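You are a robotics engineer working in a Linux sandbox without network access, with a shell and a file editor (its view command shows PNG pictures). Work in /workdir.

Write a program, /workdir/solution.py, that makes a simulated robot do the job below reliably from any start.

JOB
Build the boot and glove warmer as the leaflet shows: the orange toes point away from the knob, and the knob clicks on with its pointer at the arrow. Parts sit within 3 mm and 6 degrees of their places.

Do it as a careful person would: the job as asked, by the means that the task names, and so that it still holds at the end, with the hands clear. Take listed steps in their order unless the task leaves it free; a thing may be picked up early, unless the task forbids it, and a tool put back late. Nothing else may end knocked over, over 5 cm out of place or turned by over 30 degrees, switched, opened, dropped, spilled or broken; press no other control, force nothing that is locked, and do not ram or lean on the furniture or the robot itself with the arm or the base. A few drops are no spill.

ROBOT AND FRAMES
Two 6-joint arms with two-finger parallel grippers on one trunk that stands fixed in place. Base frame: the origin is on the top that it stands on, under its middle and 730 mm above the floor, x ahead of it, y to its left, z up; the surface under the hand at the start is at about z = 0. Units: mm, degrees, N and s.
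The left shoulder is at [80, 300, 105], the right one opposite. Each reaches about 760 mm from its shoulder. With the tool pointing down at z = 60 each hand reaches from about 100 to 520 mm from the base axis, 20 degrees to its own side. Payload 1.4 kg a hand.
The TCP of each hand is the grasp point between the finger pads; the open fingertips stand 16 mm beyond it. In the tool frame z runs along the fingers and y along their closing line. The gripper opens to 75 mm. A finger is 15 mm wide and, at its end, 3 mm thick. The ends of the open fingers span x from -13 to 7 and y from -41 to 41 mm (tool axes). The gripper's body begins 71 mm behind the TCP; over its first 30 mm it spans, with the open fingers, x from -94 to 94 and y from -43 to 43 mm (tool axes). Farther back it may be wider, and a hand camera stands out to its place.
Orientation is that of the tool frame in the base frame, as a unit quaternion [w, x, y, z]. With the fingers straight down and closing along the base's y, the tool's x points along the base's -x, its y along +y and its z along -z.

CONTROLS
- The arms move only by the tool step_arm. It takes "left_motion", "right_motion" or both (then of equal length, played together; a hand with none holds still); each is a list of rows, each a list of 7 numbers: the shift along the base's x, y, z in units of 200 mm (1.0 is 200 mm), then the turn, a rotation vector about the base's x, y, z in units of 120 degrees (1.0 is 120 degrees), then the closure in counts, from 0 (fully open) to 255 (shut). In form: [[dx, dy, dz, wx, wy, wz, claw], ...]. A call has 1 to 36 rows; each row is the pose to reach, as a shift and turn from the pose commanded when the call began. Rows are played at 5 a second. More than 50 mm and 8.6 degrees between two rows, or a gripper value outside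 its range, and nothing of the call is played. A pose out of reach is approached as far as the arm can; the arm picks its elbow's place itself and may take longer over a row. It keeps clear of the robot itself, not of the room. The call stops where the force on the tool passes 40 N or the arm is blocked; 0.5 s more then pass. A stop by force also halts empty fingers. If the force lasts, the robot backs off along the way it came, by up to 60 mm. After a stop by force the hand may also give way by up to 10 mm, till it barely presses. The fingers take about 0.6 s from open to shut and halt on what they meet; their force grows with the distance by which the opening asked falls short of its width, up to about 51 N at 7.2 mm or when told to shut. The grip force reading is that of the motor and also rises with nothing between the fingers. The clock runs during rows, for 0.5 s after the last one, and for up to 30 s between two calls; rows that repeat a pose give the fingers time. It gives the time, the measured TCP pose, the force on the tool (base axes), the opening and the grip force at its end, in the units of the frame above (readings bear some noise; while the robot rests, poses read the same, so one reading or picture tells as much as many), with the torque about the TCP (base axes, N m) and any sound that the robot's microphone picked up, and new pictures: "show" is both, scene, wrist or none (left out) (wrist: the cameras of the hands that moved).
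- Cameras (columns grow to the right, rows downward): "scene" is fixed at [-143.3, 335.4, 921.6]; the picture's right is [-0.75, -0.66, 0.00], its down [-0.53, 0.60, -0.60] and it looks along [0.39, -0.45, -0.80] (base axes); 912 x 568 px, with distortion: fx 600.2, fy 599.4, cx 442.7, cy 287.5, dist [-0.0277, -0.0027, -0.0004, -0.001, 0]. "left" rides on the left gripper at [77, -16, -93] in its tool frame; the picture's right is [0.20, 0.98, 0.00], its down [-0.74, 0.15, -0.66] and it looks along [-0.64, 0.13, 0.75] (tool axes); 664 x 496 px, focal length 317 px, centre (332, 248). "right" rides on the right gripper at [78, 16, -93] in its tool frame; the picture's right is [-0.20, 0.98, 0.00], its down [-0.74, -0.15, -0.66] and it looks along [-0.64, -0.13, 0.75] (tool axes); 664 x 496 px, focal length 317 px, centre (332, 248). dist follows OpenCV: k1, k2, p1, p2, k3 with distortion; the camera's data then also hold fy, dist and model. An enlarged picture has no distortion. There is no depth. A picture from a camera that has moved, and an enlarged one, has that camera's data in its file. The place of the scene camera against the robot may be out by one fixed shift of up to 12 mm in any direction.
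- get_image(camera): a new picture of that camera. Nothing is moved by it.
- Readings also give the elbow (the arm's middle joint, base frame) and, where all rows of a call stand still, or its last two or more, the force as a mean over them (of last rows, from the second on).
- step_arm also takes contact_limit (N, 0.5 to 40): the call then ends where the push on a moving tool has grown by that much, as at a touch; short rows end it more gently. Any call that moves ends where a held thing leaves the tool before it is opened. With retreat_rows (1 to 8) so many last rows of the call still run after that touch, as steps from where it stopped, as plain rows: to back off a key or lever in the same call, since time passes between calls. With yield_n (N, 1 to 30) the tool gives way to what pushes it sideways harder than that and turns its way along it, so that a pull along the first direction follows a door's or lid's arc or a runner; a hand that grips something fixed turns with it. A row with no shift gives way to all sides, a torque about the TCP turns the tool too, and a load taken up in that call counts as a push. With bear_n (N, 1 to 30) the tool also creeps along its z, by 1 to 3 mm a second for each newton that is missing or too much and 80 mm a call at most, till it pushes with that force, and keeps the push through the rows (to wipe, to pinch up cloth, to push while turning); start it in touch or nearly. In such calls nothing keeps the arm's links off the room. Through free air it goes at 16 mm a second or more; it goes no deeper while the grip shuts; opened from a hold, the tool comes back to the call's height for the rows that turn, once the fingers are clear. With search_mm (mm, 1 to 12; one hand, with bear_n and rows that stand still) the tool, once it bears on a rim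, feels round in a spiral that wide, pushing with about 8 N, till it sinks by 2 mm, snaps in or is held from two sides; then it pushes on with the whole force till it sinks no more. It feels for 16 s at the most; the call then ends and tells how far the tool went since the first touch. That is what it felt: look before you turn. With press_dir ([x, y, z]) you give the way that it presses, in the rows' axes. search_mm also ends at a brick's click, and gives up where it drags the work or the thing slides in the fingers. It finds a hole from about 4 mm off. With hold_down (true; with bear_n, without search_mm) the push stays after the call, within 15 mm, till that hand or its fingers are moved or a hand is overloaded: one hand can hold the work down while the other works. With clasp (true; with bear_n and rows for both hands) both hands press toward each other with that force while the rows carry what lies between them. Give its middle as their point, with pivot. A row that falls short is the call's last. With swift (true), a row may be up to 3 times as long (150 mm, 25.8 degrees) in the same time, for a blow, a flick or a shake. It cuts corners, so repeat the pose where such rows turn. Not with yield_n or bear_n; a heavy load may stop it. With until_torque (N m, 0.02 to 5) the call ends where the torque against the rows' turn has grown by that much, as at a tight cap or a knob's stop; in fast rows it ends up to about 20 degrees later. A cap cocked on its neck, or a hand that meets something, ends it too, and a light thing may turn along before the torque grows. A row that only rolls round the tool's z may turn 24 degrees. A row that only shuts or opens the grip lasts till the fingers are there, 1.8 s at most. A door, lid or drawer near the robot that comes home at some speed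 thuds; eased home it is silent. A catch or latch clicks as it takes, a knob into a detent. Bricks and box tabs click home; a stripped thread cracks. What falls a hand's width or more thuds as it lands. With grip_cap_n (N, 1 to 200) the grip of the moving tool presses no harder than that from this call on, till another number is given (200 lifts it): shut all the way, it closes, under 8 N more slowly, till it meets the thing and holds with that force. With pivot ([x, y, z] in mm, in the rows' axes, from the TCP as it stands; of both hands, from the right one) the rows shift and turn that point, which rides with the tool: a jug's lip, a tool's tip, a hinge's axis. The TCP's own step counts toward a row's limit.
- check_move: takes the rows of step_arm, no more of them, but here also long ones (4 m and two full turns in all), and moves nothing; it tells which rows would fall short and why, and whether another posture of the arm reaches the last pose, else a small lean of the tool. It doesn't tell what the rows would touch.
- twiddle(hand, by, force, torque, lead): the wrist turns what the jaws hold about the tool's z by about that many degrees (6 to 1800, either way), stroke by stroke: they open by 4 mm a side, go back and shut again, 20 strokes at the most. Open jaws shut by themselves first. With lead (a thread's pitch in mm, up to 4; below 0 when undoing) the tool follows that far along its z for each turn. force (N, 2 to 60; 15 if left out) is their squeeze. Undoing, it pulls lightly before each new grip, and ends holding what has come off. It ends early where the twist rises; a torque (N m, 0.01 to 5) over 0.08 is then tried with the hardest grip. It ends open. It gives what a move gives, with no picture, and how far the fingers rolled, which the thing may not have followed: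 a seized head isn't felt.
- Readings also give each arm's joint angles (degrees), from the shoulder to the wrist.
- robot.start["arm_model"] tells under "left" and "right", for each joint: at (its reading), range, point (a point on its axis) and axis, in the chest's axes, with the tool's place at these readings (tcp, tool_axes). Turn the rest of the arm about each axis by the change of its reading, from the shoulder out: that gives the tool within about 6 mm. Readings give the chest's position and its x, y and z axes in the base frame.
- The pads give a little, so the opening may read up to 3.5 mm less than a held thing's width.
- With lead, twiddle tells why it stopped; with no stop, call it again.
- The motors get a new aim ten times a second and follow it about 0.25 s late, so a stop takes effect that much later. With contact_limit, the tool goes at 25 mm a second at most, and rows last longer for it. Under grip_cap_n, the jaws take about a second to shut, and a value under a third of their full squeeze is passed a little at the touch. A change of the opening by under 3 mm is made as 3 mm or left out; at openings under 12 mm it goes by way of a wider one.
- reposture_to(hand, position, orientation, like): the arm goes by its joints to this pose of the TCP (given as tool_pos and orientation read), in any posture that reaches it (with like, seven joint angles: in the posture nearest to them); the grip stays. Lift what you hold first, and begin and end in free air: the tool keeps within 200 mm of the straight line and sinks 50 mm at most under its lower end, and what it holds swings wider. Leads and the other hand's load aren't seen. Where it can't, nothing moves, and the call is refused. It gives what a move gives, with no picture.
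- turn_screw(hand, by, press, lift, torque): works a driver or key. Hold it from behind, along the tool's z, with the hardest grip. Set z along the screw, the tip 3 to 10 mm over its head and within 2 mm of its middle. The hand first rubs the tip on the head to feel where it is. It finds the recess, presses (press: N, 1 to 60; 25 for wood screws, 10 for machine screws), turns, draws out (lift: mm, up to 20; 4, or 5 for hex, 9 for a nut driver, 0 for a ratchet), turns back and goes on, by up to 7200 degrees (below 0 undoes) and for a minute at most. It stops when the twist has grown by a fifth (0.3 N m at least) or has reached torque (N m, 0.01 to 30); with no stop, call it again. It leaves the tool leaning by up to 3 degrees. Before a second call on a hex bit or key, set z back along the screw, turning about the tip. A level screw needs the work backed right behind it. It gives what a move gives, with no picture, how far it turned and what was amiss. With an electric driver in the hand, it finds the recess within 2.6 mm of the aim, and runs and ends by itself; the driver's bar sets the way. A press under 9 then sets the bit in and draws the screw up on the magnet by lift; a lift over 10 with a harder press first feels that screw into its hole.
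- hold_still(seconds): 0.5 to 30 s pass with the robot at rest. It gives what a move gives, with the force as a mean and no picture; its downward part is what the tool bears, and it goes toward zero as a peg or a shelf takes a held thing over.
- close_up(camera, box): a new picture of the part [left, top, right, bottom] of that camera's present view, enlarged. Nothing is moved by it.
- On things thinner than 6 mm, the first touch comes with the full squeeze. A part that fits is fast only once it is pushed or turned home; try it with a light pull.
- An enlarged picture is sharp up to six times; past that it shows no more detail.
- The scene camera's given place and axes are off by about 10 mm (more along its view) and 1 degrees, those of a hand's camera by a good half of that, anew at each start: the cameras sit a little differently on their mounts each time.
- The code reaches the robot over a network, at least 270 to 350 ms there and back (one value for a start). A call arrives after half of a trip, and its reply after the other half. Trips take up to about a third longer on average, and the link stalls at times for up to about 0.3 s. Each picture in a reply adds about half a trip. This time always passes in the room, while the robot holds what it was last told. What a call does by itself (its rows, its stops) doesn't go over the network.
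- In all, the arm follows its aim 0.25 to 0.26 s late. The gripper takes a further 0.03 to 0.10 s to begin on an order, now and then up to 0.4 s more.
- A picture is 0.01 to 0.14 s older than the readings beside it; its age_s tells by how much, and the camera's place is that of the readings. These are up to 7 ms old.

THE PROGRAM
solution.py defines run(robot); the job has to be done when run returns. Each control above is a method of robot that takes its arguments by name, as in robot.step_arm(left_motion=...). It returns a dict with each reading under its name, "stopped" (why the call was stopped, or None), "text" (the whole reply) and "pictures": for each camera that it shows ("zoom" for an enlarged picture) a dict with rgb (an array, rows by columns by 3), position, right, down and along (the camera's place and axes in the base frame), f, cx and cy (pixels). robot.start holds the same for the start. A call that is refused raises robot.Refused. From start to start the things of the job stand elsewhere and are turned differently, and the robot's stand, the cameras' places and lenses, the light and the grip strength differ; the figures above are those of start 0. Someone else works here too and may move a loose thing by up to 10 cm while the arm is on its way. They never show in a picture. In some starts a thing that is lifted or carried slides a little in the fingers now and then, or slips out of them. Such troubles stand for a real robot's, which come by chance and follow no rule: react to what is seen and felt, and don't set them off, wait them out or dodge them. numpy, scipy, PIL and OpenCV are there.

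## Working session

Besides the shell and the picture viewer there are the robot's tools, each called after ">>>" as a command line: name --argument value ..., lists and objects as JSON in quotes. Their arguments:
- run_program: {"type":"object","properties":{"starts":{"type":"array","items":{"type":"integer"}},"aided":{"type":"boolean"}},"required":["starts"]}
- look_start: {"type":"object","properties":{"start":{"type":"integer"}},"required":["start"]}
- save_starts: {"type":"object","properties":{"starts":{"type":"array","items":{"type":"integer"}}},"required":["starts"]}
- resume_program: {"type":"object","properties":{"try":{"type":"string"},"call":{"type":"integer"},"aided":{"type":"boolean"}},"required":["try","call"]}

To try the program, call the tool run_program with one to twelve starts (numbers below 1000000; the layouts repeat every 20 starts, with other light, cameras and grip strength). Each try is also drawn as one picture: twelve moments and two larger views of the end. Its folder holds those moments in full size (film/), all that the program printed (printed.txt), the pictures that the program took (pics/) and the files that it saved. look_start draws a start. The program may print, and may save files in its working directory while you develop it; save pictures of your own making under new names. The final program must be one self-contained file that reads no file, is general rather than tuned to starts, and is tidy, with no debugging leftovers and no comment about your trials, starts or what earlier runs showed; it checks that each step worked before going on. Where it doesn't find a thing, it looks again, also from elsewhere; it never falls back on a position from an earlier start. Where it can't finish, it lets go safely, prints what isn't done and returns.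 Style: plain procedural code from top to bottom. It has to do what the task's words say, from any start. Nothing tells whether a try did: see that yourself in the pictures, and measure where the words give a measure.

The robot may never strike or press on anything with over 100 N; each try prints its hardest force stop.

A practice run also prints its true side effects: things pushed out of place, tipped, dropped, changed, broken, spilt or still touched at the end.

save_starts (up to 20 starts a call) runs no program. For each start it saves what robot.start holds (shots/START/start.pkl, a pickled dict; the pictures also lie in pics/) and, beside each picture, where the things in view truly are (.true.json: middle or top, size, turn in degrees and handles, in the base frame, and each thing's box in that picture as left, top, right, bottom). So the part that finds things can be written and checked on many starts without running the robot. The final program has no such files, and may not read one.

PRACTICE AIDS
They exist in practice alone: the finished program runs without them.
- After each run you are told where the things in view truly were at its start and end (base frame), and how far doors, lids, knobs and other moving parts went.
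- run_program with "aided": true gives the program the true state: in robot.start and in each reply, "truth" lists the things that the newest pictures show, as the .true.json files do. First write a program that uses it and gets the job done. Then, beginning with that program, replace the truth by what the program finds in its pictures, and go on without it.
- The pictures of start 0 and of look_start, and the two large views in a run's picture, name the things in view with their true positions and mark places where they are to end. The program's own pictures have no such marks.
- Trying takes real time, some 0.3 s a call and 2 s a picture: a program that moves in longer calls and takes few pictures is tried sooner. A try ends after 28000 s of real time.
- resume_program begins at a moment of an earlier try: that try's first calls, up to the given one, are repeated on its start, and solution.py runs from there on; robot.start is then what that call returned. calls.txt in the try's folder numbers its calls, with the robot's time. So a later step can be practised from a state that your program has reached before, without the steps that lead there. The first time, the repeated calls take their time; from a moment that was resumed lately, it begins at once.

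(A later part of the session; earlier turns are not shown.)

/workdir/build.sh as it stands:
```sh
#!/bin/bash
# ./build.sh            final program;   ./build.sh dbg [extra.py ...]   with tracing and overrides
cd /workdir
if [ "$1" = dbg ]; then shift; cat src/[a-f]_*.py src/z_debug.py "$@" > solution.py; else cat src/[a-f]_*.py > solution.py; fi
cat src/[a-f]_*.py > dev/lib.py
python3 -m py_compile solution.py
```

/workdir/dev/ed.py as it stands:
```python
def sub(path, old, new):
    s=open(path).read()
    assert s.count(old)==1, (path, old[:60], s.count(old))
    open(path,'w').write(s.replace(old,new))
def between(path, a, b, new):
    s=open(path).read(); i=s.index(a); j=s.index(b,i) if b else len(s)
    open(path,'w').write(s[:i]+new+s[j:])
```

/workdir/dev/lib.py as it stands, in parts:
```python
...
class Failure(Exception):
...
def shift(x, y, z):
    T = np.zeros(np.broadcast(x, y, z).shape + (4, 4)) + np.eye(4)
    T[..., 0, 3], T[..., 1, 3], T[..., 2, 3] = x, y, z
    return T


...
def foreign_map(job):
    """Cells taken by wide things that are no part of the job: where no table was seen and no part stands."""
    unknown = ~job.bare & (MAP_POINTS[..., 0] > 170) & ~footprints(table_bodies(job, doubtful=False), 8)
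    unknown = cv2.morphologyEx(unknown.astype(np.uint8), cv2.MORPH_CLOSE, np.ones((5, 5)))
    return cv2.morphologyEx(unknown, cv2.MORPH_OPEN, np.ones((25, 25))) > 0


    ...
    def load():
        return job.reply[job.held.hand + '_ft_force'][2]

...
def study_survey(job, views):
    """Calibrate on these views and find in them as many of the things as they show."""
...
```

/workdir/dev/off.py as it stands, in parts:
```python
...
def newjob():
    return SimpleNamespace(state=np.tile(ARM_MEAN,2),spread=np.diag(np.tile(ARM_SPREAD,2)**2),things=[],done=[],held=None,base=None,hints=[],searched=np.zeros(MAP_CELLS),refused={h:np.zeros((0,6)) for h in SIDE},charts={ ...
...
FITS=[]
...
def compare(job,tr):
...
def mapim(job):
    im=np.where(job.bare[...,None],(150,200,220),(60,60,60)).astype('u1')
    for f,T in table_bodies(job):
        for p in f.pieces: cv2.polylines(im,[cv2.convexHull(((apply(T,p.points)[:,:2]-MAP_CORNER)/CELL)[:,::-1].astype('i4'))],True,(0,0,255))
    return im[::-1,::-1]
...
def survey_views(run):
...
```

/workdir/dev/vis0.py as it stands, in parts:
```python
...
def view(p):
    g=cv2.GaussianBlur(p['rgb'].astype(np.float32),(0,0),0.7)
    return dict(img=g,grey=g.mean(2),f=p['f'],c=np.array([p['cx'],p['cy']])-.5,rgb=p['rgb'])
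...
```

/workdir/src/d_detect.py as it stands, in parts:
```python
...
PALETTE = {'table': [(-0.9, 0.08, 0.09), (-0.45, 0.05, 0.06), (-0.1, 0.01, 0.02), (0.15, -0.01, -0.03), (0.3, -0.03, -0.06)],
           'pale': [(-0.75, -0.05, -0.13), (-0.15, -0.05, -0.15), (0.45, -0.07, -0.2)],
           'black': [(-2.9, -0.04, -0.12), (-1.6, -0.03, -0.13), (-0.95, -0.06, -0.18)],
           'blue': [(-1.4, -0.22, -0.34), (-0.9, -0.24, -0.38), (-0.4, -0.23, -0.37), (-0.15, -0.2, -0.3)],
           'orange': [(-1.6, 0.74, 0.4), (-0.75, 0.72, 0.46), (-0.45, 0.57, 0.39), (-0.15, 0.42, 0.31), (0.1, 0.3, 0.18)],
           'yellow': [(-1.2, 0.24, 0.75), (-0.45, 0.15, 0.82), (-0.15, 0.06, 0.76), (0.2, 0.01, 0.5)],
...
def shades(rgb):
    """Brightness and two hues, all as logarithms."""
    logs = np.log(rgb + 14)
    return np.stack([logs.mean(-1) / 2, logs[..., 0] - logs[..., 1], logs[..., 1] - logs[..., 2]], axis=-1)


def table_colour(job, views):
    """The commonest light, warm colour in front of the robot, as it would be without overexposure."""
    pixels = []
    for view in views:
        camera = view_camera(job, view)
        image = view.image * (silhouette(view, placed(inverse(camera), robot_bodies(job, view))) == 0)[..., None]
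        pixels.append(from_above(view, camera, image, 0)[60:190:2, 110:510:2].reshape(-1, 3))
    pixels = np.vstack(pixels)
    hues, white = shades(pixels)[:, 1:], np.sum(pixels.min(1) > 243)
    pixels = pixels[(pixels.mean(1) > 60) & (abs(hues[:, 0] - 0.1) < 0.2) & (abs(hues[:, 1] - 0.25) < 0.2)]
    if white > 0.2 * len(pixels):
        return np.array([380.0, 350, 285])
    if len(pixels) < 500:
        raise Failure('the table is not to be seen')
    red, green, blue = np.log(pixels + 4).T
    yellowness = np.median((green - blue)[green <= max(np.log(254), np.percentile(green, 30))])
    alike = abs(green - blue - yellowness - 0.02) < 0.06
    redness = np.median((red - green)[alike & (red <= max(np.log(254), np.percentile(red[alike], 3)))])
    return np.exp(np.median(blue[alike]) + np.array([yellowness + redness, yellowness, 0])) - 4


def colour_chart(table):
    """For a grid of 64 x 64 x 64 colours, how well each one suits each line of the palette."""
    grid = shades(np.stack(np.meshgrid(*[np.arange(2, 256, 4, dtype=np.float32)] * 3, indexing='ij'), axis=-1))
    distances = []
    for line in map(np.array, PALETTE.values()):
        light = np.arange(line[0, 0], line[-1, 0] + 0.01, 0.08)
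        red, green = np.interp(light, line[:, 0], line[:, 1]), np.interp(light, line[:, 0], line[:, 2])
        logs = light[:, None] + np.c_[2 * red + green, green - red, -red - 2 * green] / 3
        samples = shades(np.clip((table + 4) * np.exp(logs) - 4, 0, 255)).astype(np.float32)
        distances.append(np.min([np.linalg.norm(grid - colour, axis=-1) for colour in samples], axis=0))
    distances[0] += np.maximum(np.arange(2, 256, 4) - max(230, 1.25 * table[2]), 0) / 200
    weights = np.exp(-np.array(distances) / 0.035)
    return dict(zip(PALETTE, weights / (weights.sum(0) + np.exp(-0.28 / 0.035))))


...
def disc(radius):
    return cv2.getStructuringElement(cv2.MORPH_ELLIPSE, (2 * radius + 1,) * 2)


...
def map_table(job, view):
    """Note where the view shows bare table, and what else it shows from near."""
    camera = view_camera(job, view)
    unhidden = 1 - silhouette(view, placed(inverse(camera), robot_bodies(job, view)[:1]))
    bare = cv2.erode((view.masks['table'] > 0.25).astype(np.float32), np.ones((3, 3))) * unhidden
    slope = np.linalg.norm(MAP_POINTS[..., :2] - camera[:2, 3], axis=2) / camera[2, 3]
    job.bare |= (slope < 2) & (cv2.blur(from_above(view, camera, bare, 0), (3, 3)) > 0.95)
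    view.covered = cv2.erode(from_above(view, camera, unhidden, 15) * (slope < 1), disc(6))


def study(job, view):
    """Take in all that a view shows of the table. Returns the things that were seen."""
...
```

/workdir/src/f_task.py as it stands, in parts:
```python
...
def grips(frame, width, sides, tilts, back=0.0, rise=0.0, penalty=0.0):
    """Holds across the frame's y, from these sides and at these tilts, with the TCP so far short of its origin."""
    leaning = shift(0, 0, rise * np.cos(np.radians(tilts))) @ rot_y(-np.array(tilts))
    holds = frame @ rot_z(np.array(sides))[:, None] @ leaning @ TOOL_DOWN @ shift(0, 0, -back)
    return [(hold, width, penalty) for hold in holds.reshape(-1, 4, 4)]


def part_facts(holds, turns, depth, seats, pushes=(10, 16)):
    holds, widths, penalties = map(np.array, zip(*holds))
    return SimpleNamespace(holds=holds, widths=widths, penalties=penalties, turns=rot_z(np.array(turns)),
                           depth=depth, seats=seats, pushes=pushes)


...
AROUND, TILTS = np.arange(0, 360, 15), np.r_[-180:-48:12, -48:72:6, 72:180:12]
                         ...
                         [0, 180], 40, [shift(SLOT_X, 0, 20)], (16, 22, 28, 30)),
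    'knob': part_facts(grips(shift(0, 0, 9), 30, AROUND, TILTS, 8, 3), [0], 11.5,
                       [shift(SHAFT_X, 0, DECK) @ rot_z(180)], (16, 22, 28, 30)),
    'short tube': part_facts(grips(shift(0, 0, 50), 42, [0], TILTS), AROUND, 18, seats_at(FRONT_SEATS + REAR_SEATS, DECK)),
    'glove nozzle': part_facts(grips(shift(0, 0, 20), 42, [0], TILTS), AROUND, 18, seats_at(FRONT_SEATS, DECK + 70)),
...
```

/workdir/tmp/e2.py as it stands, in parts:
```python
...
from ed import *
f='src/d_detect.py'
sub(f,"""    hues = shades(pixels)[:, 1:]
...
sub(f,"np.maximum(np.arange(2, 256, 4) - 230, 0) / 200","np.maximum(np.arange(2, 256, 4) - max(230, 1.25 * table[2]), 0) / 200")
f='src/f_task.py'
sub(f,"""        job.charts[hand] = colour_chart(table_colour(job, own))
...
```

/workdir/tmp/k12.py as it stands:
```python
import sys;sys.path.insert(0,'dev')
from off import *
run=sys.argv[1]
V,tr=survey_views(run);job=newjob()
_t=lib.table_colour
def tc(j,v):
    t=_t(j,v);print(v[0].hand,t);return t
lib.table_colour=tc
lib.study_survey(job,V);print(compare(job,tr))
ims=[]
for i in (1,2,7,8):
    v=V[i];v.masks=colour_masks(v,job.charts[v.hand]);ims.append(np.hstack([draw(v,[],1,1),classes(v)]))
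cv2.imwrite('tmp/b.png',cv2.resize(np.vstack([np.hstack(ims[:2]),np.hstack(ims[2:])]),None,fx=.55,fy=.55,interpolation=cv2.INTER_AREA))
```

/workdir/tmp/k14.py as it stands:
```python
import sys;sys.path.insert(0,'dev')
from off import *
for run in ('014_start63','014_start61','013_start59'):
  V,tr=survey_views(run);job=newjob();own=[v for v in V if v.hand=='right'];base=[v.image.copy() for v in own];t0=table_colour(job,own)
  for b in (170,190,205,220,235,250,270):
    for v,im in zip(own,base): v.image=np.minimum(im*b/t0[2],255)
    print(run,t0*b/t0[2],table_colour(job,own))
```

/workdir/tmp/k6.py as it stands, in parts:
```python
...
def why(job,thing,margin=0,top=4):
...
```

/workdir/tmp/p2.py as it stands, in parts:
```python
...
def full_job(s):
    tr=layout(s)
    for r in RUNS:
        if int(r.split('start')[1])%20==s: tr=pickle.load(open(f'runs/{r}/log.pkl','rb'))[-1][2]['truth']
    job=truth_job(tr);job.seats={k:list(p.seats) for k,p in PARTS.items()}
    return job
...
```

View /workdir/tmp/b.png

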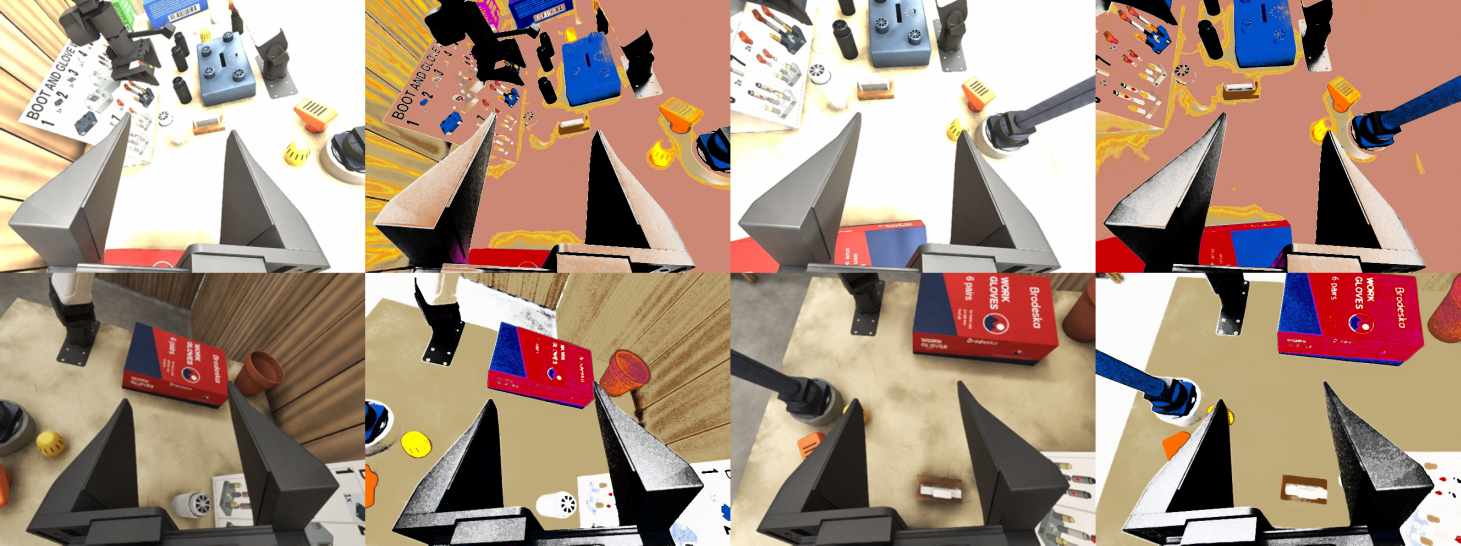

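```bash
cd /workdir && cat > tmp/e3.py <<'EOF'
import sys;sys.path.insert(0,'dev')
from ed import *
f='src/d_detect.py'
sub(f,"""    if white > 0.2 * len(pixels):
        return np.array([380.0, 350, 285])
""","""    if white > 0.1 * len(pixels):
        return np.interp(white / (white + len(pixels)), (0.1, 0.5), (205, 270)) * np.array([1.33, 1.23, 1])
""")
between(f,"    distances = []\n    for line in","    return dict(zip(PALETTE","""    distances = []
    for colour, line in PALETTE.items():
        light = np.arange(line[0][0], line[-1][0] + 0.01, 0.08)
        red, green = (np.interp(light, np.array(line)[:, 0], np.array(line)[:, k]) for k in (1, 2))
        logs = light[:, None] + np.c_[2 * red + green, green - red, -red - 2 * green] / 3
        samples = shades(np.clip((table + 4) * np.exp(logs) - 4, 0, 255)).astype(np.float32)
        too_white = levels - {'table': max(230, 1.25 * table[2]), 'pale': 255}.get(colour, 230)
        distances.append(np.min([np.linalg.norm(grid - shade, axis=-1) for shade in samples], axis=0) + np.maximum(too_white, 0) / 200)
    weights = np.exp(-np.array(distances) / 0.035)
""")
sub(f,"""    grid = shades(np.stack(np.meshgrid(*[np.arange(2, 256, 4, dtype=np.float32)] * 3, indexing='ij'), axis=-1))
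""","""    levels = np.arange(2, 256, 4, dtype=np.float32)
    grid = shades(np.stack(np.meshgrid(levels, levels, levels, indexing='ij'), axis=-1))
""")
EOF
python3 tmp/e3.py; ./build.sh dbg && export OMP_NUM_THREADS=1; python3 tmp/k14.py & python3 tmp/k12.py 014_start63; wait
```

```text
014_start63 [236.6 213.7 170. ] [233.6 207.2 162.2]
014_start63 [264.5 238.9 190. ] [273.1 252.6 205.4]
014_start63 [285.4 257.7 205. ] [297.  274.7 223.3]
014_start63 [306.2 276.6 220. ] [319.7 295.7 240.4]
014_start63 [327.1 295.4 235. ] [341.1 315.4 256.5]
014_start63 [348.  314.3 250. ] [359.1 332.1 270. ]
014_start63 [375.8 339.4 270. ] [359.1 332.1 270. ]
014_start61 [204.4 202.4 170. ] [204.7 202.9 170.9]
014_start61 [228.4 226.2 190. ] [228.3 225.9 189.3]
014_start61 [246.4 244.1 205. ] [238.3 233.1 190.9]
014_start61 [264.5 261.9 220. ] [304.9 282.  229.2]
014_start61 [282.5 279.8 235. ] [350.4 324.  263.4]
014_start61 [300.5 297.7 250. ] [359.1 332.1 270. ]
014_start61 [324.6 321.5 270. ] [359.1 332.1 270. ]
013_start59 [235.4 209.6 170. ] [236.3 209.6 170. ]
013_start59 [263.1 234.3 190. ] [259.9 224.6 178.6]
013_start59 [283.9 252.7 205. ] [256.1 219.2 171.3]
013_start59 [304.6 271.2 220. ] [307.3 284.2 231.1]
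013_start59 [325.4 289.7 235. ] [344.3 318.4 258.9]
013_start59 [346.2 308.2 250. ] [359.1 332.1 270. ]
013_start59 [373.9 332.9 270. ] [359.1 332.1 270. ]
left [345.6 319.6 259.8]
right [186.2 168.3 134. ]
 sh:6 sh:6 sh:6 sh:7 MISS[long tube [ 367. -127.]] MISS[boot nozzle [ 26.8 -92.9]] gl?:5 lo:7 bo:7/-0 gl:7 MISS[filter [ 275. -151.]] kn:7 ba:6/0 FALSE[filter [504.8 -80.6 277.5]]
```

View /workdir/tmp/b.png

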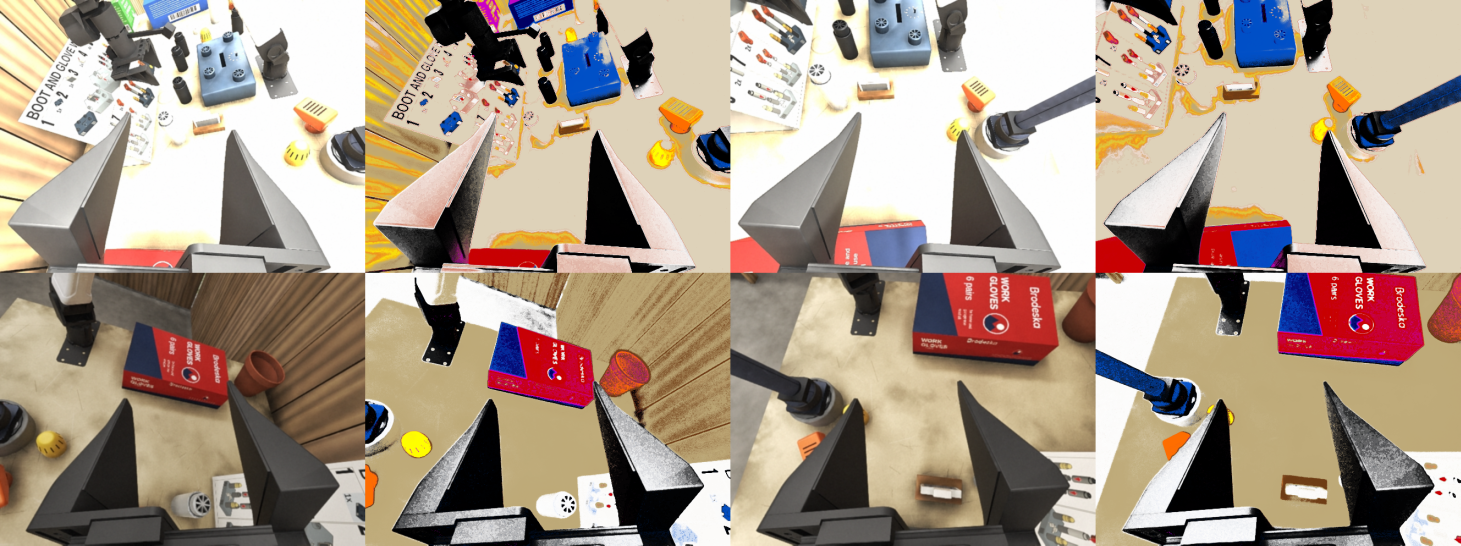

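```bash
cd /workdir && cat > tmp/e4.py <<'EOF'
import sys;sys.path.insert(0,'dev')
from ed import *
sub('src/d_detect.py',"bare = cv2.erode((view.masks['table'] > 0.25).astype(np.float32), np.ones((3, 3))) * unhidden","""fringe = disc(9) if job.glare[view.hand] else np.ones((3, 3))
    bare = cv2.erode((view.masks['table'] > 0.25).astype(np.float32), fringe) * unhidden""")
sub('src/f_task.py',"""        for view in views:
            study(job, view)""","""        for view in sorted(views, key=lambda view: job.glare[view.hand]):
            study(job, view)""")
EOF
python3 tmp/e4.py; ./build.sh dbg && export OMP_NUM_THREADS=1; cat >> tmp/k12.py <<'EOF'
im=mapim(job).copy();im[foreign_map(job)[::-1,::-1]]//=2;cv2.imwrite('tmp/c.png',cv2.resize(im,None,fx=1.6,fy=1.6))
EOF
python3 tmp/k12.py 014_start63
```

```text
left [345.6 319.6 259.8]
right [186.2 168.3 134. ]
 sh:3 sh:3 sh:3 sh:3 MISS[long tube [ 367. -127.]] MISS[boot nozzle [ 26.8 -92.9]] gl:3 lo:4 bo:4/-0 gl:3 MISS[filter [ 275. -151.]] kn?:4 ba:3/-0 FALSE[filter [502.7 -80.7 457.4]]
```

View /workdir/tmp/c.png

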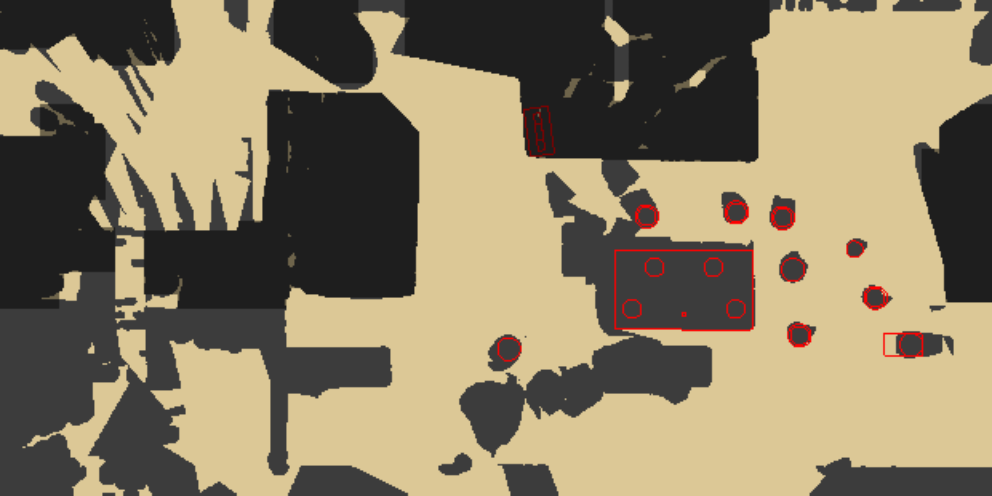

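```bash
cd /workdir && head -16 runs/014_start63/trace.txt >/dev/null; grep "THING\|^missing" runs/014_start63/trace.txt | cut -c1-80 | tr '\n' ';'; cat > tmp/k15.py <<'EOF'
import sys;sys.path.insert(0,'dev')
from off import *
run=sys.argv[1];kinds=sys.argv[2:]
V,tr=survey_views(run);job=newjob()
_c=lib.confirm
def cf(job,view,rivals):
    n=len(FITS);before=[(t.kind,t.slot) for t in job.things];_c(job,view,rivals)
    if rivals[0][1] in kinds:
        print('view',[i for i,v in enumerate(V) if v is view],rivals[0][1],'%.2f'%rivals[0][0],rivals[0][3],' '.join('%.2f/%d'%(f.share,f.count) for f in FITS[n:]),'NEW' if before!=[(t.kind,t.slot) for t in job.things] else '',[(job.state[t.slot],t.unsure,t.stance[2,2].round(1)) for t in job.things if t.kind==rivals[0][1]])
lib.confirm=cf
_t=lib.track
def tk(job,view,thing):
    n=len(FITS);u=thing.unsure;r=_t(job,view,thing)
    if thing.kind in kinds and len(FITS)>n: print('  track',[i for i,v in enumerate(V) if v is view],thing.kind,job.state[thing.slot],u,'->',thing.unsure,r,' '.join('%.2f/%d'%(f.share,f.count) for f in FITS[n:]))
    return r
lib.track=tk
lib.study_survey(job,V);print(compare(job,tr))
EOF
export OMP_NUM_THREADS=1; echo; python3 tmp/k15.py 014_start63 filter "long tube" "boot nozzle" | cut -c1-220
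```

```text
THING glove nozzle [ 97.5 -25.1  -0. ] ?;THING base [ 209.2 -353.3   -0.1] ;THING short tube [ 344.1 -538.4   -0. ] ;THING glove nozzle [ 246.4 -557.3   -0. ] ;THING short tube [ 346.9 -283.2   -0. ] ;THING short tube [ 354.1 -451.8   -0. ] ;THING filter [505.1 -81.5  97.4] ?;THING knob [ 285.1 -673.3  703. ] ;THING boot nozzle [ 105.6 -780.    87.7] ;THING short tube [ 123.3 -570.2   -0. ] ;THING long tube [ 194.4 -712.8   -0. ] ;missing {'filter': 1, 'glove nozzle': 1, 'long tube': 1, 'boot nozzle': 1};
view [6] filter 0.50 [ 351. -108.] 0.00/0 0.00/0 0.00/0 0.00/0 0.00/0 0.00/0 0.00/0 0.00/0  []
view [6] filter 0.50 [ 360. -243.] 0.41/33 0.48/37  []
view [6] filter 0.46 [ 396. -444.] 0.43/38 0.50/45  []
view [6] filter 0.45 [ 333. -129.] 0.00/0 0.00/0  []
view [6] filter 0.40 [375. -84.] 0.00/0 0.00/0  []
view [6] filter 0.39 [ 450. -453.] 0.50/41 0.46/39  []
view [7] filter 0.52 [498. -72.] 0.77/27 0.79/26 0.79/27 0.79/26 0.79/27 0.79/26 NEW [(array([503.2, -74.3,  98.1]), np.True_, np.float64(1.0))]
  track [8] filter [503.2 -74.3  98.1] True -> True False 0.29/7
view [8] filter 0.55 [ 279. -147.] 0.90/18 0.90/18 0.90/18 0.90/18 0.90/18 0.90/18  [(array([503.2, -74.3,  98.1]), np.True_, np.float64(1.0))]
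view [8] filter 0.40 [615. 270.] 0.29/27 0.32/30 0.31/29 0.28/27 0.23/19 0.25/21 0.28/27 0.27/25 0.26/22 0.26/22  [(array([503.2, -74.3,  98.1]), np.True_, np.float64(1.0))]
view [8] filter 0.40 [540. -72.] 0.90/27 0.69/22 0.90/27 0.69/22 0.24/6 0.35/6 NEW [(array([534.4, -69.2, 272.4]), np.True_, np.float64(1.0))]
view [9] filter 0.49 [ 471. -444.] 0.49/68 0.50/69 0.49/68 0.50/69 0.47/66 0.50/68  [(array([533.4, -73.3, 271.9]), np.True_, np.float64(1.0))]
view [9] filter 0.47 [ 492. -468.] 0.42/42 0.42/42 0.43/43 0.46/45  [(array([533.4, -73.3, 271.9]), np.True_, np.float64(1.0))]
view [10] boot nozzle 0.91 [ 102. -762.] 1.00/142 0.77/118 1.00/142 0.77/118 1.00/142 0.77/118 1.00/143 0.78/120 0.77/119 0.99/143 NEW [(array([ 102.7, -778.4,   87.2]), np.True_, np.float64(1.0))]
view [10] long tube 0.74 [ 192. -714.] 0.87/82 0.87/82 0.87/82 0.87/82 0.87/82 NEW [(array([ 192.6, -712.6,   -0. ]), np.True_, np.float64(1.0))]
view [10] filter 0.68 [ 192. -777.] 0.44/40 0.54/49 0.51/43 0.49/45 0.44/40 0.54/49 0.54/49 0.44/40 0.47/40 0.54/46  [(array([534.8, -76.2, 271.5]), np.True_, np.float64(1.0))]
  track [11] boot nozzle [ 103.7 -778.1   87.5] True -> False True 1.00/146
  track [11] long tube [ 192.6 -711.1    0. ] True -> False True 0.95/55
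  track [1] filter [531.1 -78.  271.3] True -> True False 0.54/21
  track [2] filter [530.6 -77.7 271.4] True -> True False 0.25/25
  track [6] filter [530.6 -77.7 271.4] True -> True False 0.37/23
view [6] filter 0.55 [ 387. -111.] 0.61/14 0.82/14 0.82/14 0.61/14 0.61/14 0.82/14 0.70/16 0.62/15 0.47/19 0.45/17  [(array([530.6, -77.7, 271.4]), True, np.float64(1.0))]
view [6] filter 0.45 [ 501. -480.] 0.54/37 0.48/34 0.54/37 0.48/34 0.53/37 0.51/36  [(array([530.6, -77.7, 271.4]), True, np.float64(1.0))]
view [6] filter 0.36 [ 465. -465.] 0.33/38 0.34/40 0.33/38 0.34/40  [(array([530.6, -77.7, 271.4]), True, np.float64(1.0))]
  track [7] filter [530.4 -77.9 271.4] True -> True False 0.50/17
view [7] filter 0.51 [495. -81.] 0.76/26 0.84/26 0.73/24 0.76/25 NEW [(array([503.7, -80.4, 457.5]), np.True_, np.float64(1.0))]
  track [8] filter [503.7 -80.4 457.5] True -> True False 0.23/7
view [8] filter 0.60 [ 276. -153.] 0.90/18 0.90/18 0.90/18 0.90/18 0.90/18 0.90/18  [(array([503.7, -80.4, 457.5]), np.True_, np.float64(1.0))]
view [8] filter 0.40 [540. -75.] 0.71/22 0.66/21 0.66/21 0.71/22 0.38/14 0.68/21  [(array([503.7, -80.4, 457.5]), np.True_, np.float64(1.0))]
view [8] filter 0.39 [606. 267.] 0.30/29 0.31/29 0.32/30 0.30/29 0.30/29 0.31/29 0.24/20 0.25/20  [(array([503.7, -80.4, 457.5]), np.True_, np.float64(1.0))]
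  track [9] long tube [ 191.6 -711.4    0. ] False -> False True 1.00/29
view [9] filter 0.50 [ 468. -444.] 0.50/70 0.47/65 0.47/66 0.49/68 0.47/66 0.49/68  [(array([503.3, -80.7, 457.4]), np.True_, np.float64(1.0))]
view [9] filter 0.47 [ 489. -474.] 0.44/44 0.43/42 0.44/44 0.43/41  [(array([503.3, -80.7, 457.4]), np.True_, np.float64(1.0))]
  track [10] boot nozzle [ 102.6 -778.8   87.5] False -> False True 0.99/141
  track [10] long tube [ 191.6 -711.6   -0. ] False -> False True 0.87/82
  track [11] boot nozzle [ 102.8 -779.    87.6] False -> False True 1.00/146
  track [11] long tube [ 191.7 -711.6    0. ] False -> False True 0.95/55
  track [1] filter [502.9 -80.8 457.4] True -> True False 0.42/27
  track [2] filter [502.7 -80.7 457.4] True -> True False 0.25/28
 sh:3 sh:3 sh:3 sh:3 MISS[long tube [ 367. -127.]] MISS[boot nozzle [ 26.8 -92.9]] gl:3 lo:4 bo:4/-0 gl:3 MISS[filter [ 275. -151.]] kn?:4 ba:3/-0 FALSE[filter [502.7 -80.7 457.4]]
```

```bash
cd /workdir; cat tmp/p8.py; sed -n 1,200p tmp/p2.py
```

```text
# zone slack of each part under stand offsets
import sys;sys.path.insert(0,'tmp')
from p2 import *
from multiprocessing import Pool
cv2.setNumThreads(1)
_c=lib.clearances;R=[None]
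lib.clearances=lambda job,h,q,b,s,reserve=4:_c(job,h,q,b,s,reserve if R[0] is None else R[0])
order=list(PARTS)
def level(job,th):
    kind=th.kind;part=PARTS[kind]
    for name,m,r in (('',3,None),('5',0,8),('3',0,6),('1',0,4),('-1',0,2),('-3',0,0)):
        R[0]=r
        if any(station_costs(job,h,kind,[thing_pose(job.state,th)],part.holds,part.widths,surroundings(job,h,th,parked=True),m)[0].min()<np.inf for h in SIDE): return name
    return 'NONE'
def one(s):
    job=full_job(s);out=[]
    if job.base is None: return '%d no base'%s
    allthings=list(job.things);x0=job.state.copy()
    for th in allthings:
        if th.kind=='base': continue
        res=[]
        for d in ((-12,0),(0,-4),(0,4),(12,0)):
            job.state=x0.copy()
            for t in allthings: job.state[t.slot][:2]+=d
            job.things=[t for t in allthings if t.kind not in order[:order.index(th.kind)]]
            res.append(level(job,th))
        if any(res): out.append('%s %s %s'%(th.kind,x0[th.slot],res))
    return '%d n%d %s'%(s,len(allthings),out)
if __name__=='__main__':
    with Pool(2) as p:
        for r in p.imap(one,map(int,sys.argv[1:]) if sys.argv[1:] else range(20)): print(r,flush=True)
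import sys;sys.path.insert(0,'tmp')
from p1 import *
import os
def play(job,kinds=PARTS):
    out=''
    for kind0 in kinds:
        try:
          for _ in range(8):
            kind=kind0
            if not job.seats[kind] or not any(t.kind==kind for t in job.things): break
            t0=time.time()
            th,hand,hold,w,m=choose_pick(job,next_things(job,kind0));kind=th.kind
            fallen=th.stance[2,2]<.9
            if th.extras: th.kind,th.stance,th.extras='rest',np.eye(4),[]
            else: job.things.remove(th)
            job.held=SimpleNamespace(kind=kind,hand=hand,pose=inverse(hold),width=w,failures=0,stance=th.stance)
            seat=choose_seat(job) if kind==kind0 else None
            if seat is None: goal,spot=choose_place(job)
            job.held=None
            out+=' %s%s%.0f'%(kind[0],hand[0].upper(),lean(hold@TOOL_DOWN)*np.sign(1e-6-hold[2,0]))+'!'*(m<3)+'x'*int(kind[0]=='b' and hold[0,3]>10)+('w%d'%w if w not in (12,30,42) else '')+('(%.0fs)'%(time.time()-t0) if time.time()-t0>4 else '')
            if seat is None:
                out+='>' if goal[2,2]>.9 else '_>'
                t=add_thing(job,kind,*spot,(1,1,1));t.unsure=False;job.things.append(t)
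                if np.linalg.norm(apply(thing_pose(job.state,t),SHAPES[kind].middle)-apply(goal,SHAPES[kind].middle))>5: out+='BADPOSE'
            else:
                job.base.extras.append((SHAPES[kind],job.seats[kind].pop(seat[0])))
        except Trouble as e: out+=' !!%s %s!!'%(e,[job.state[t.slot] for t in job.things if t.kind==kind]);job.held=None
    return out
def full_job(s):
    tr=layout(s)
    for r in RUNS:
        if int(r.split('start')[1])%20==s: tr=pickle.load(open(f'runs/{r}/log.pkl','rb'))[-1][2]['truth']
    job=truth_job(tr);job.seats={k:list(p.seats) for k,p in PARTS.items()}
    return job
if __name__=='__main__':
  for s in map(int,sys.argv[1:]):
    job=full_job(s);t0=time.time()
    if job.base is None: print(s,'no base');continue
    out=play(job)
    print(s,job.state[job.base.slot],out,'%.0fs'%(time.time()-t0),flush=True)
```

```bash
cd /workdir && cat tmp/p1.py | head -40; cat > tmp/p9.py <<'EOF'
import sys;sys.path.insert(0,'tmp')
from p2 import *
from k6 import why
for s,kind,at in ((12,'knob',(136,-375)),(9,'short tube',(152,-318)),(9,'long tube',(152,-318)),(7,'knob',(368,25))):
    job=full_job(s);x0=job.state.copy()
    for th in job.things:
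        if th.kind==kind and np.linalg.norm(x0[th.slot][:2]-at)<20:
            for d in ((-12,0),(0,0)) if s!=7 else ((0,0),):
                job.state=x0.copy()
                for t in job.things: job.state[t.slot][:2]+=d
                print(s,d,end=' ');why(job,th,0,2)
EOF
export OMP_NUM_THREADS=1; python3 tmp/p9.py
```

```text
import sys;sys.path.insert(0,'dev')
from off import *
import json,glob
def layout(s):
    T={}
    for x in sorted(glob.glob(f'shots/{s}/pics/*.true.json')):
        for t in json.load(open(x))['things']: T[(t['name'],tuple(t['centre']))]=t
    return list(T.values())
def truth_job(tr):
    job=newjob();job.bare[:]=True;job.random=np.random.default_rng(0);job.q={h:PARKED for h in SIDE}
    for t in tr:
        p=true_part(t)
        if p is None:
            if t['name']=='leaflet' or 1:
                T=shift(*t['centre'][:2],0)@rot_z(t['yaw']);L=apply(inverse(T),MAP_POINTS.reshape(-1,3)).reshape(MAP_CELLS+(3,))
                job.bare&=~((abs(L[...,0])<t['size'][0]/2+10)&(abs(L[...,1])<t['size'][1]/2+10))
            continue
        if p.kind=='rest': continue
        th=add_thing(job,p.kind,*p.pose[:2,3],heading(p.pose),STANCES[p.kind][0],(1,1,1));th.unsure=False;job.things.append(th)
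        if p.kind=='base': job.base=th
    return job
if __name__=='__main__':
  for s in range(20):
    tr=layout(s);print(s,len(tr),sorted(set(t['name'] for t in tr if true_part(t) is None)),{k:v-sum(1 for t in tr if true_part(t) and true_part(t).kind==k) for k,v in NEEDED.items() if v!=sum(1 for t in tr if true_part(t) and true_part(t).kind==k)})
12 (-12, 0) knob [ 124. -375.    0.] 66.0 [0. 0. 1. 0.]
   left w30 room 38.2 gap -20.7 self -20.7 [  1. -37. -53.  12.] [ 81.7  61.5  45.6  16.8  75.9 -10.2] tilt 54 
   left w30 room 40.7 gap -23.6 self -23.6 [  89.  -19. -112.   17.] [ 78.2  62.5  47.1  12.4  59.4 -19.6] tilt 60 
   right w30 room 12.7 gap -2.6 self -2.6 [  81.   18. -100.   17.] [-25.7  13.  133.7  67.8  99.8 -13.6] tilt 36 
   right w30 room 9.3 gap -3.7 self -2.6 [-82.  36. -58.  14.] [-28.5 -23.4 148.7  59.7  93.5 -34.4] tilt 6 
12 (0, 0) knob [ 136. -375.    0.] 66.0 [0. 0. 1. 0.]
   left w30 room 36.2 gap -8.7 self -8.7 [  1. -37. -53.  12.] [ 80.5  62.3  43.9  17.8  74.9 -10.9] tilt 54 
   left w30 room 42.0 gap -20.2 self -20.2 [  1. -37. -53.  12.] [83.5 60.  48.8 13.9 89.4 -0.1] tilt 54 
   right w30 room 7.0 gap 2.7 self 2.7 [  1. -37. -53.  12.] [-51.8 -32.7 151.   56.6  93.4  32.1] tilt 6 
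   right w30 room 16.2 gap 0.5 self 1.3 [-90.  22. -81.  20.] [-54.9 -10.2 141.8  59.8  87.3  13.9] tilt 12 
9 (-12, 0) short tube [ 140. -318.    0.] 53.0 [0. 0. 1. 0.]
   left w42 room 71.2 gap -7.4 self -7.4 [-45. -39. -55.  17.] [ 78.7  40.8  86.2 -14.9  73.2  -7.4] tilt 66 
   left w42 room 72.4 gap -11.6 self -11.6 [-45. -39. -55.  17.] [79.2 42.2 78.6 -2.6 74.5 -8.9] tilt 60 
   right w42 room 5.7 gap 0.8 self 0.8 [  3. -28.  11.   6.] [-26.5  -6.6 137.2  72.9  85.9   9.7] tilt 24 
   right w42 room 4.2 gap -0.0 self -0.0 [  3. -28.  11.   6.] [-27.2  -0.2 135.2  74.5  85.2   8.6] tilt 30 
9 (0, 0) short tube [ 152. -318.    0.] 53.0 [0. 0. 1. 0.]
   left w42 room 71.3 gap -0.7 self -0.7 [-45. -39. -55.  17.] [77.8 42.7 77.6 -2.  73.3 -9.6] tilt 60 
   left w42 room 70.0 gap -2.8 self -2.8 [  89.  -19. -112.   17.] [ 77.4  41.3  85.3 -14.3  72.   -8. ] tilt 66 
   right w42 room 8.0 gap 5.4 self 5.4 [  81.   18. -100.   17.] [-23.9 -10.5 137.2  70.7  86.1  12.5] tilt 18 
   right w42 room 6.5 gap 4.2 self 4.2 [  4.  -30.   -4.    6.5] [-33.   -6.1 136.7  72.1  82.5  17.6] tilt 24 
7 (0, 0) knob [368.  25.   0.] 38.0 [0. 0. 1. 0.]
   left w30 room 41.5 gap 0.8 self 0.8 [  3. -22.  11.   6.] [ 55.5  25.  102.7  38.1 136.5  73.1] tilt 48 
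   left w30 room 17.0 gap 0.6 self 3.6 [  1.  37. -53.  12.] [ 52.4  37.4  78.8  65.1 101.3 -74.3] tilt 12 
   right w30 room 4.9 gap -3.0 self 3.3 [  1. -37. -53.  12.] [ 53.4  49.9  54.6  76.3  94.9 -59.5] tilt 6 
   right w30 room -1.5 gap 0.0 self 3.6 [  1. -37. -53.  12.] [ 55.1  54.7  47.4  82.1  99.9 -57.3] tilt 12 
```

```bash
cd /workdir && cat > tmp/e5.py <<'EOF'
import sys;sys.path.insert(0,'dev')
from ed import *
sub('src/f_task.py',"""    'knob': part_facts(grips(shift(0, 0, 9), 30, AROUND, TILTS, 8, 3), [0], 11.5,
                       [shift""","""    'knob': part_facts(grips(shift(0, 0, 9), 30, AROUND, TILTS, 8, 3)
                       + grips(shift(0, 0, 13), 30, AROUND + 7.5, np.r_[-12:48:6], 11, penalty=6),
                       [0], 11.5, [shift""")
EOF
python3 tmp/e5.py; ./build.sh dbg; export OMP_NUM_THREADS=1; python3 tmp/p9.py | grep -v left | head -6; grep -n "TIGHT\|TROUBLE" runs/014_start72/trace.txt; awk '/PICK.*knob/{c++} c>=1' runs/014_start72/trace.txt | grep -v "base\|LOOK" | head -42 | cut -c1-200
```

```text
12 (-12, 0) knob [ 124. -375.    0.] 66.0 [0. 0. 1. 0.]
   right w30 room 12.7 gap -2.6 self -2.6 [  81.   18. -100.   17.] [-25.7  13.  133.7  67.8  99.8 -13.6] tilt 36 
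   right w30 room 9.3 gap -3.7 self -2.6 [-82.  36. -58.  14.] [-28.5 -23.4 148.7  59.7  93.5 -34.4] tilt 6 
12 (0, 0) knob [ 136. -375.    0.] 66.0 [0. 0. 1. 0.]
   right w30 room 10.7 gap 6.6 self 6.6 [  81.   18. -100.   17.] [-53.6 -25.5 147.3  58.   90.2  22.9] tilt 0 
   right w30 room 9.9 gap 4.0 self 4.8 [-82.  36. -58.  14.] [-57.7 -27.1 148.1  58.7  90.3  33.8] tilt 0 
105:PICK c62 knob right at [ 131.5 -375.3   65.9] tilt 6 TIGHT
119:TROUBLE c73 the right arm was held up on its way
178:PICK c105 knob right at [ 131.2 -375.    65.7] tilt 0 TIGHT
193:TROUBLE c115 the right arm was held up on its way
196:PICK c115 knob right at [ 131.  -375.1   65.4] tilt -12 TIGHT
CHOOSE_PICK c62 knob
  (4.8s)
PICK c62 knob right at [ 131.5 -375.3   65.9] tilt 6 TIGHT
  c63 t173.6 l n8 [386.3 209.3 289.3]  F [-0.6  0.1 -2.6] w 64.0   
  c64 t177.3 l n14 [311.  530.4 265.6]  F [-2.  -1.4 -2.3] w 64.0   
  c65 t181.0 l n14 [ 14.8 658.1 248.3]  F [ 1.4 -1.3 -3. ] w 64.0   
  c66 t182.4 r n2 [  32.5 -646.8  293.5]  F [ 0.9  0.5 -2.8] w 40.0   
  c67 t185.4 r n11 [ 131.6 -377.7   55.7]  F [-1.6 -2.3  2.5] w 40.0   
  c68 t186.5 r n1 [ 131.7 -377.2   55.2]  F [ 0.7 -1.4  0.6] w 40.0   
  c69 t188.2 r n2 [ 130.9 -375.6   43.1]  F [-1.3 -1.   0.8] w 40.0   right hand out of reach, approached as far as the arm can: row 2 (row 2: the arm would meet the robot's body; short by 7.0 mm and 
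  c70 t189.2 r n1 [ 130.9 -375.6   43.1]  F [-1.1 -0.2  0.2] w 40.0   right hand out of reach, approached as far as the arm can: row 1 (row 1: the arm would meet the robot's body; short by 7.0 mm and 
  c71 t190.2 r n1 [ 130.9 -375.6   43.1]  F [-0.5 -1.   0.7] w 40.0   right hand out of reach, approached as far as the arm can: row 1 (row 1: the arm would meet the robot's body; short by 7.0 mm and 
  c72 t191.3 r n1 [ 130.9 -375.6   43.1]  F [-1.7  0.1  1.6] w 40.0   right hand out of reach, approached as far as the arm can: row 1 (row 1: the arm would meet the robot's body; short by 7.0 mm and 
  c73 t192.4 r n1 [ 130.9 -375.6   43.1]  F [-0.6 -0.1  0. ] w 40.0   right hand out of reach, approached as far as the arm can: row 1 (row 1: the arm would meet the robot's body; short by 7.0 mm and 
TROUBLE c73 the right arm was held up on its way
CHOOSE_PICK c73 filter
  (0.1s)
PICK c73 filter right at [ 95.  -74.3 274.8] tilt 0
  c74 t194.4 r n4 [ 130.2 -375.5  159. ]  F [-1.3 -1.1 -3.5] w 34.0   
  c75 t198.1 r n14 [ 96.8 -75.2 126.8]  F [ 0.2 -2.  -0.5] w 34.0   
  c76 t199.2 r n1 [ 96.7 -75.  127.2]  F [-0.1 -0.5 -0.5] w 34.0   
  c77 t201.0 r n2 [ 95.3 -73.1 108.4]  F [-0.9  0.8  0.4] w 34.0   
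  c78 t202.0 r n1 [ 93.6 -75.2 104.8]  F [-0.1 -3.1 -1. ] w 34.0   
  c79 t203.1 r n1 [ 94.6 -74.2 104.7]  F [-1.4 -0.9 -0.5] w 34.0   
  c80 t204.3 r n1 [ 94.8 -74.5 104.7]  F [-0.3  0.5 -0.4] w 34.0   
  c81 t206.2 r n3 [ 94.5 -72.1  67.9]  F [1.3 0.2 2.3] w 34.0   
  c82 t207.3 r n1 [ 94.4 -75.7  64.1]  F [-1.3 -2.1 -1.7] w 34.0   
  c83 t208.3 r n1 [ 94.7 -75.2  66. ]  F [-2.4 -3.5 -1.5] w 34.0   
  c84 t209.4 r n1 [ 94.3 -74.9  66. ]  F [ 0.4 -0.1 -0.4] w 34.0   
  c85 t211.9 r n5 [ 94.8 -74.5  65.7]  F [-0.2  0.2  0.3] w 11.1   
  c86 t213.9 r n5 [ 95.2 -75.7 122.1] part [-156.4  123.7   61.4] F [-1.5 -0.1 -3. ] w 11.1   
  c87 t214.9 r n1 [ 94.9 -75.4 122. ] part [-156.7  124.1   61.3] F [ 0.6 -0.5 -0.7] w 11.1   
CHOOSE_SEAT c87 
  (0.0s)
PUSH_HOME c87 filter [-4.  0. 20.]
  c88 t217.0 r n2 [ 94.  -76.  173.4] part [-157.5  124.2  112.9] F [-1.1 -3.9 -3.6] w 11.1   
  c89 t220.4 r n12 [ 248.3 -197.7  188.1] part [  1.4   4.9 127.7] F [-2.9 -0.1 -2.8] w 10.9   
  c90 t221.7 r n2 [ 248.3 -199.   141.2] part [-2.5  0.8 80.7] F [0.5 0.9 0.9] w 10.9   
  c91 t222.8 r n1 [ 248.3 -199.2  141.3] part [-2.4  0.5 80.8] F [-0.6  0.6  0.2] w 10.9   
  c92 t224.5 r n2 [ 246.2 -200.4  125.5] part [-5.2 -1.  64.8] F [0.6 1.3 1.2] w 10.9   
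  c93 t225.6 r n1 [ 246.8 -200.4  126.6] part [-4.6 -1.  65.9] F [-1.   0.2 -0.7] w 10.9   
  c94 t226.7 r n1 [ 247.5 -199.5  127.7] part [-3.7  0.4 67. ] F [1.  2.2 1.1] w 10.9   
```

```bash
cd /workdir && grep -l check_move dev/*.py tmp/*.py; grep -n -B12 -A8 "check_move" dev/e3.py | head -60; python3 - <<'EOF'
import pickle
d=pickle.load(open('runs/005_start1/chk.pkl','rb'));print(type(d),len(d));
import collections,re
print(str(d[0])[:300]);
c=collections.Counter(re.sub(r'[\d.]+','N',str(x[-1]))[:200] for x in d)
for k,v in c.most_common(6): print(v,k)
EOF
```

```text
dev/e2.py
dev/e3.py
dev/e9.py
2-    rec('start',robot.start)
3-    rng=np.random.default_rng(1)
4-    go(robot,'left',fk('left',np.array([30,-20,100,70,90,0.])))
5-    h='right';r=go(robot,h,fk(h,np.array([0,0,95,70,90,0.])))
6-    A=reading(r,h);q0=ik(h,A);out=[]
7-    while len(out)<700:
8-        yaw=rng.uniform(-130,130) if len(out)%2 else rng.uniform(60,125);rr=rng.uniform(90,330)
9-        T=tool((60+rr*np.cos(np.radians(yaw)),-300+rr*np.sin(np.radians(yaw)),rng.choice([20,50,80,120,200,280])),yaw+rng.choice([rng.uniform(-110,110),rng.uniform(-30,30)]),rng.uniform(-10,60))
10-        q=ik(h,T)
11-        if margin(q)<2: continue
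12-        qm=q0.copy();qm[0]=q[0]
13-        Q=[q0+(qm-q0)*t for t in np.linspace(0,1,7)[1:]]+[qm+(q-qm)*t**.7 for t in np.linspace(0,1,25)[1:]]
14:        try: c=robot.check_move(right_motion=[row(A,fk(h,x),0) for x in Q])
15-        except Exception as e: print(e);continue
16-        out.append((Q,c['text']))
17-    pickle.dump(out,open('chk.pkl','wb'))
18-    for o in out[:4]: print(o[1][:300])
<class 'list'> 700
([array([ 1.51765841e+01,  1.21005958e-01,  9.49150109e+01,  7.01456227e+01,
        9.00027006e+01, -4.75495822e-02]), array([ 3.02848510e+01,  1.21005958e-01,  9.49150109e+01,  7.01456227e+01,
        9.00027006e+01, -4.75495822e-02]), array([ 4.53931179e+01,  1.21005958e-01,  9.49150109e+01,  7.0
348 every row is in reach
74 right hand would fall short: row N, N, N, N, N, N, N, N, N, N, N, N, N, N, N, N, N, N, N, N, N, N, N, N, N (row N: the arm would meet the robot's body; short by N mm and N degrees; no clear posture re
44 right hand would fall short: row N, N, N, N, N, N, N, N, N, N, N, N, N, N, N, N, N, N, N, N, N, N, N, N, N, N (row N: the arm would meet the robot's body; short by N mm and N degrees; no clear posture
40 right hand would fall short: row N, N, N, N, N, N, N, N, N, N, N, N, N, N, N, N, N, N, N, N, N, N, N, N, N, N (row N: the arm would meet the robot's body; short by N mm and N degrees; another posture 
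19 right hand would fall short: row N, N, N, N, N, N, N, N, N, N, N, N, N, N, N, N, N, N, N, N, N, N, N, N, N (row N: the arm would meet the robot's body; short by N mm and N degrees; another posture of 
11 right hand would fall short: row N, N, N, N, N, N, N, N, N (row N: the arm would meet the robot's body; short by N mm and N degrees; no clear posture reaches the last pose from here; it does with the 
```

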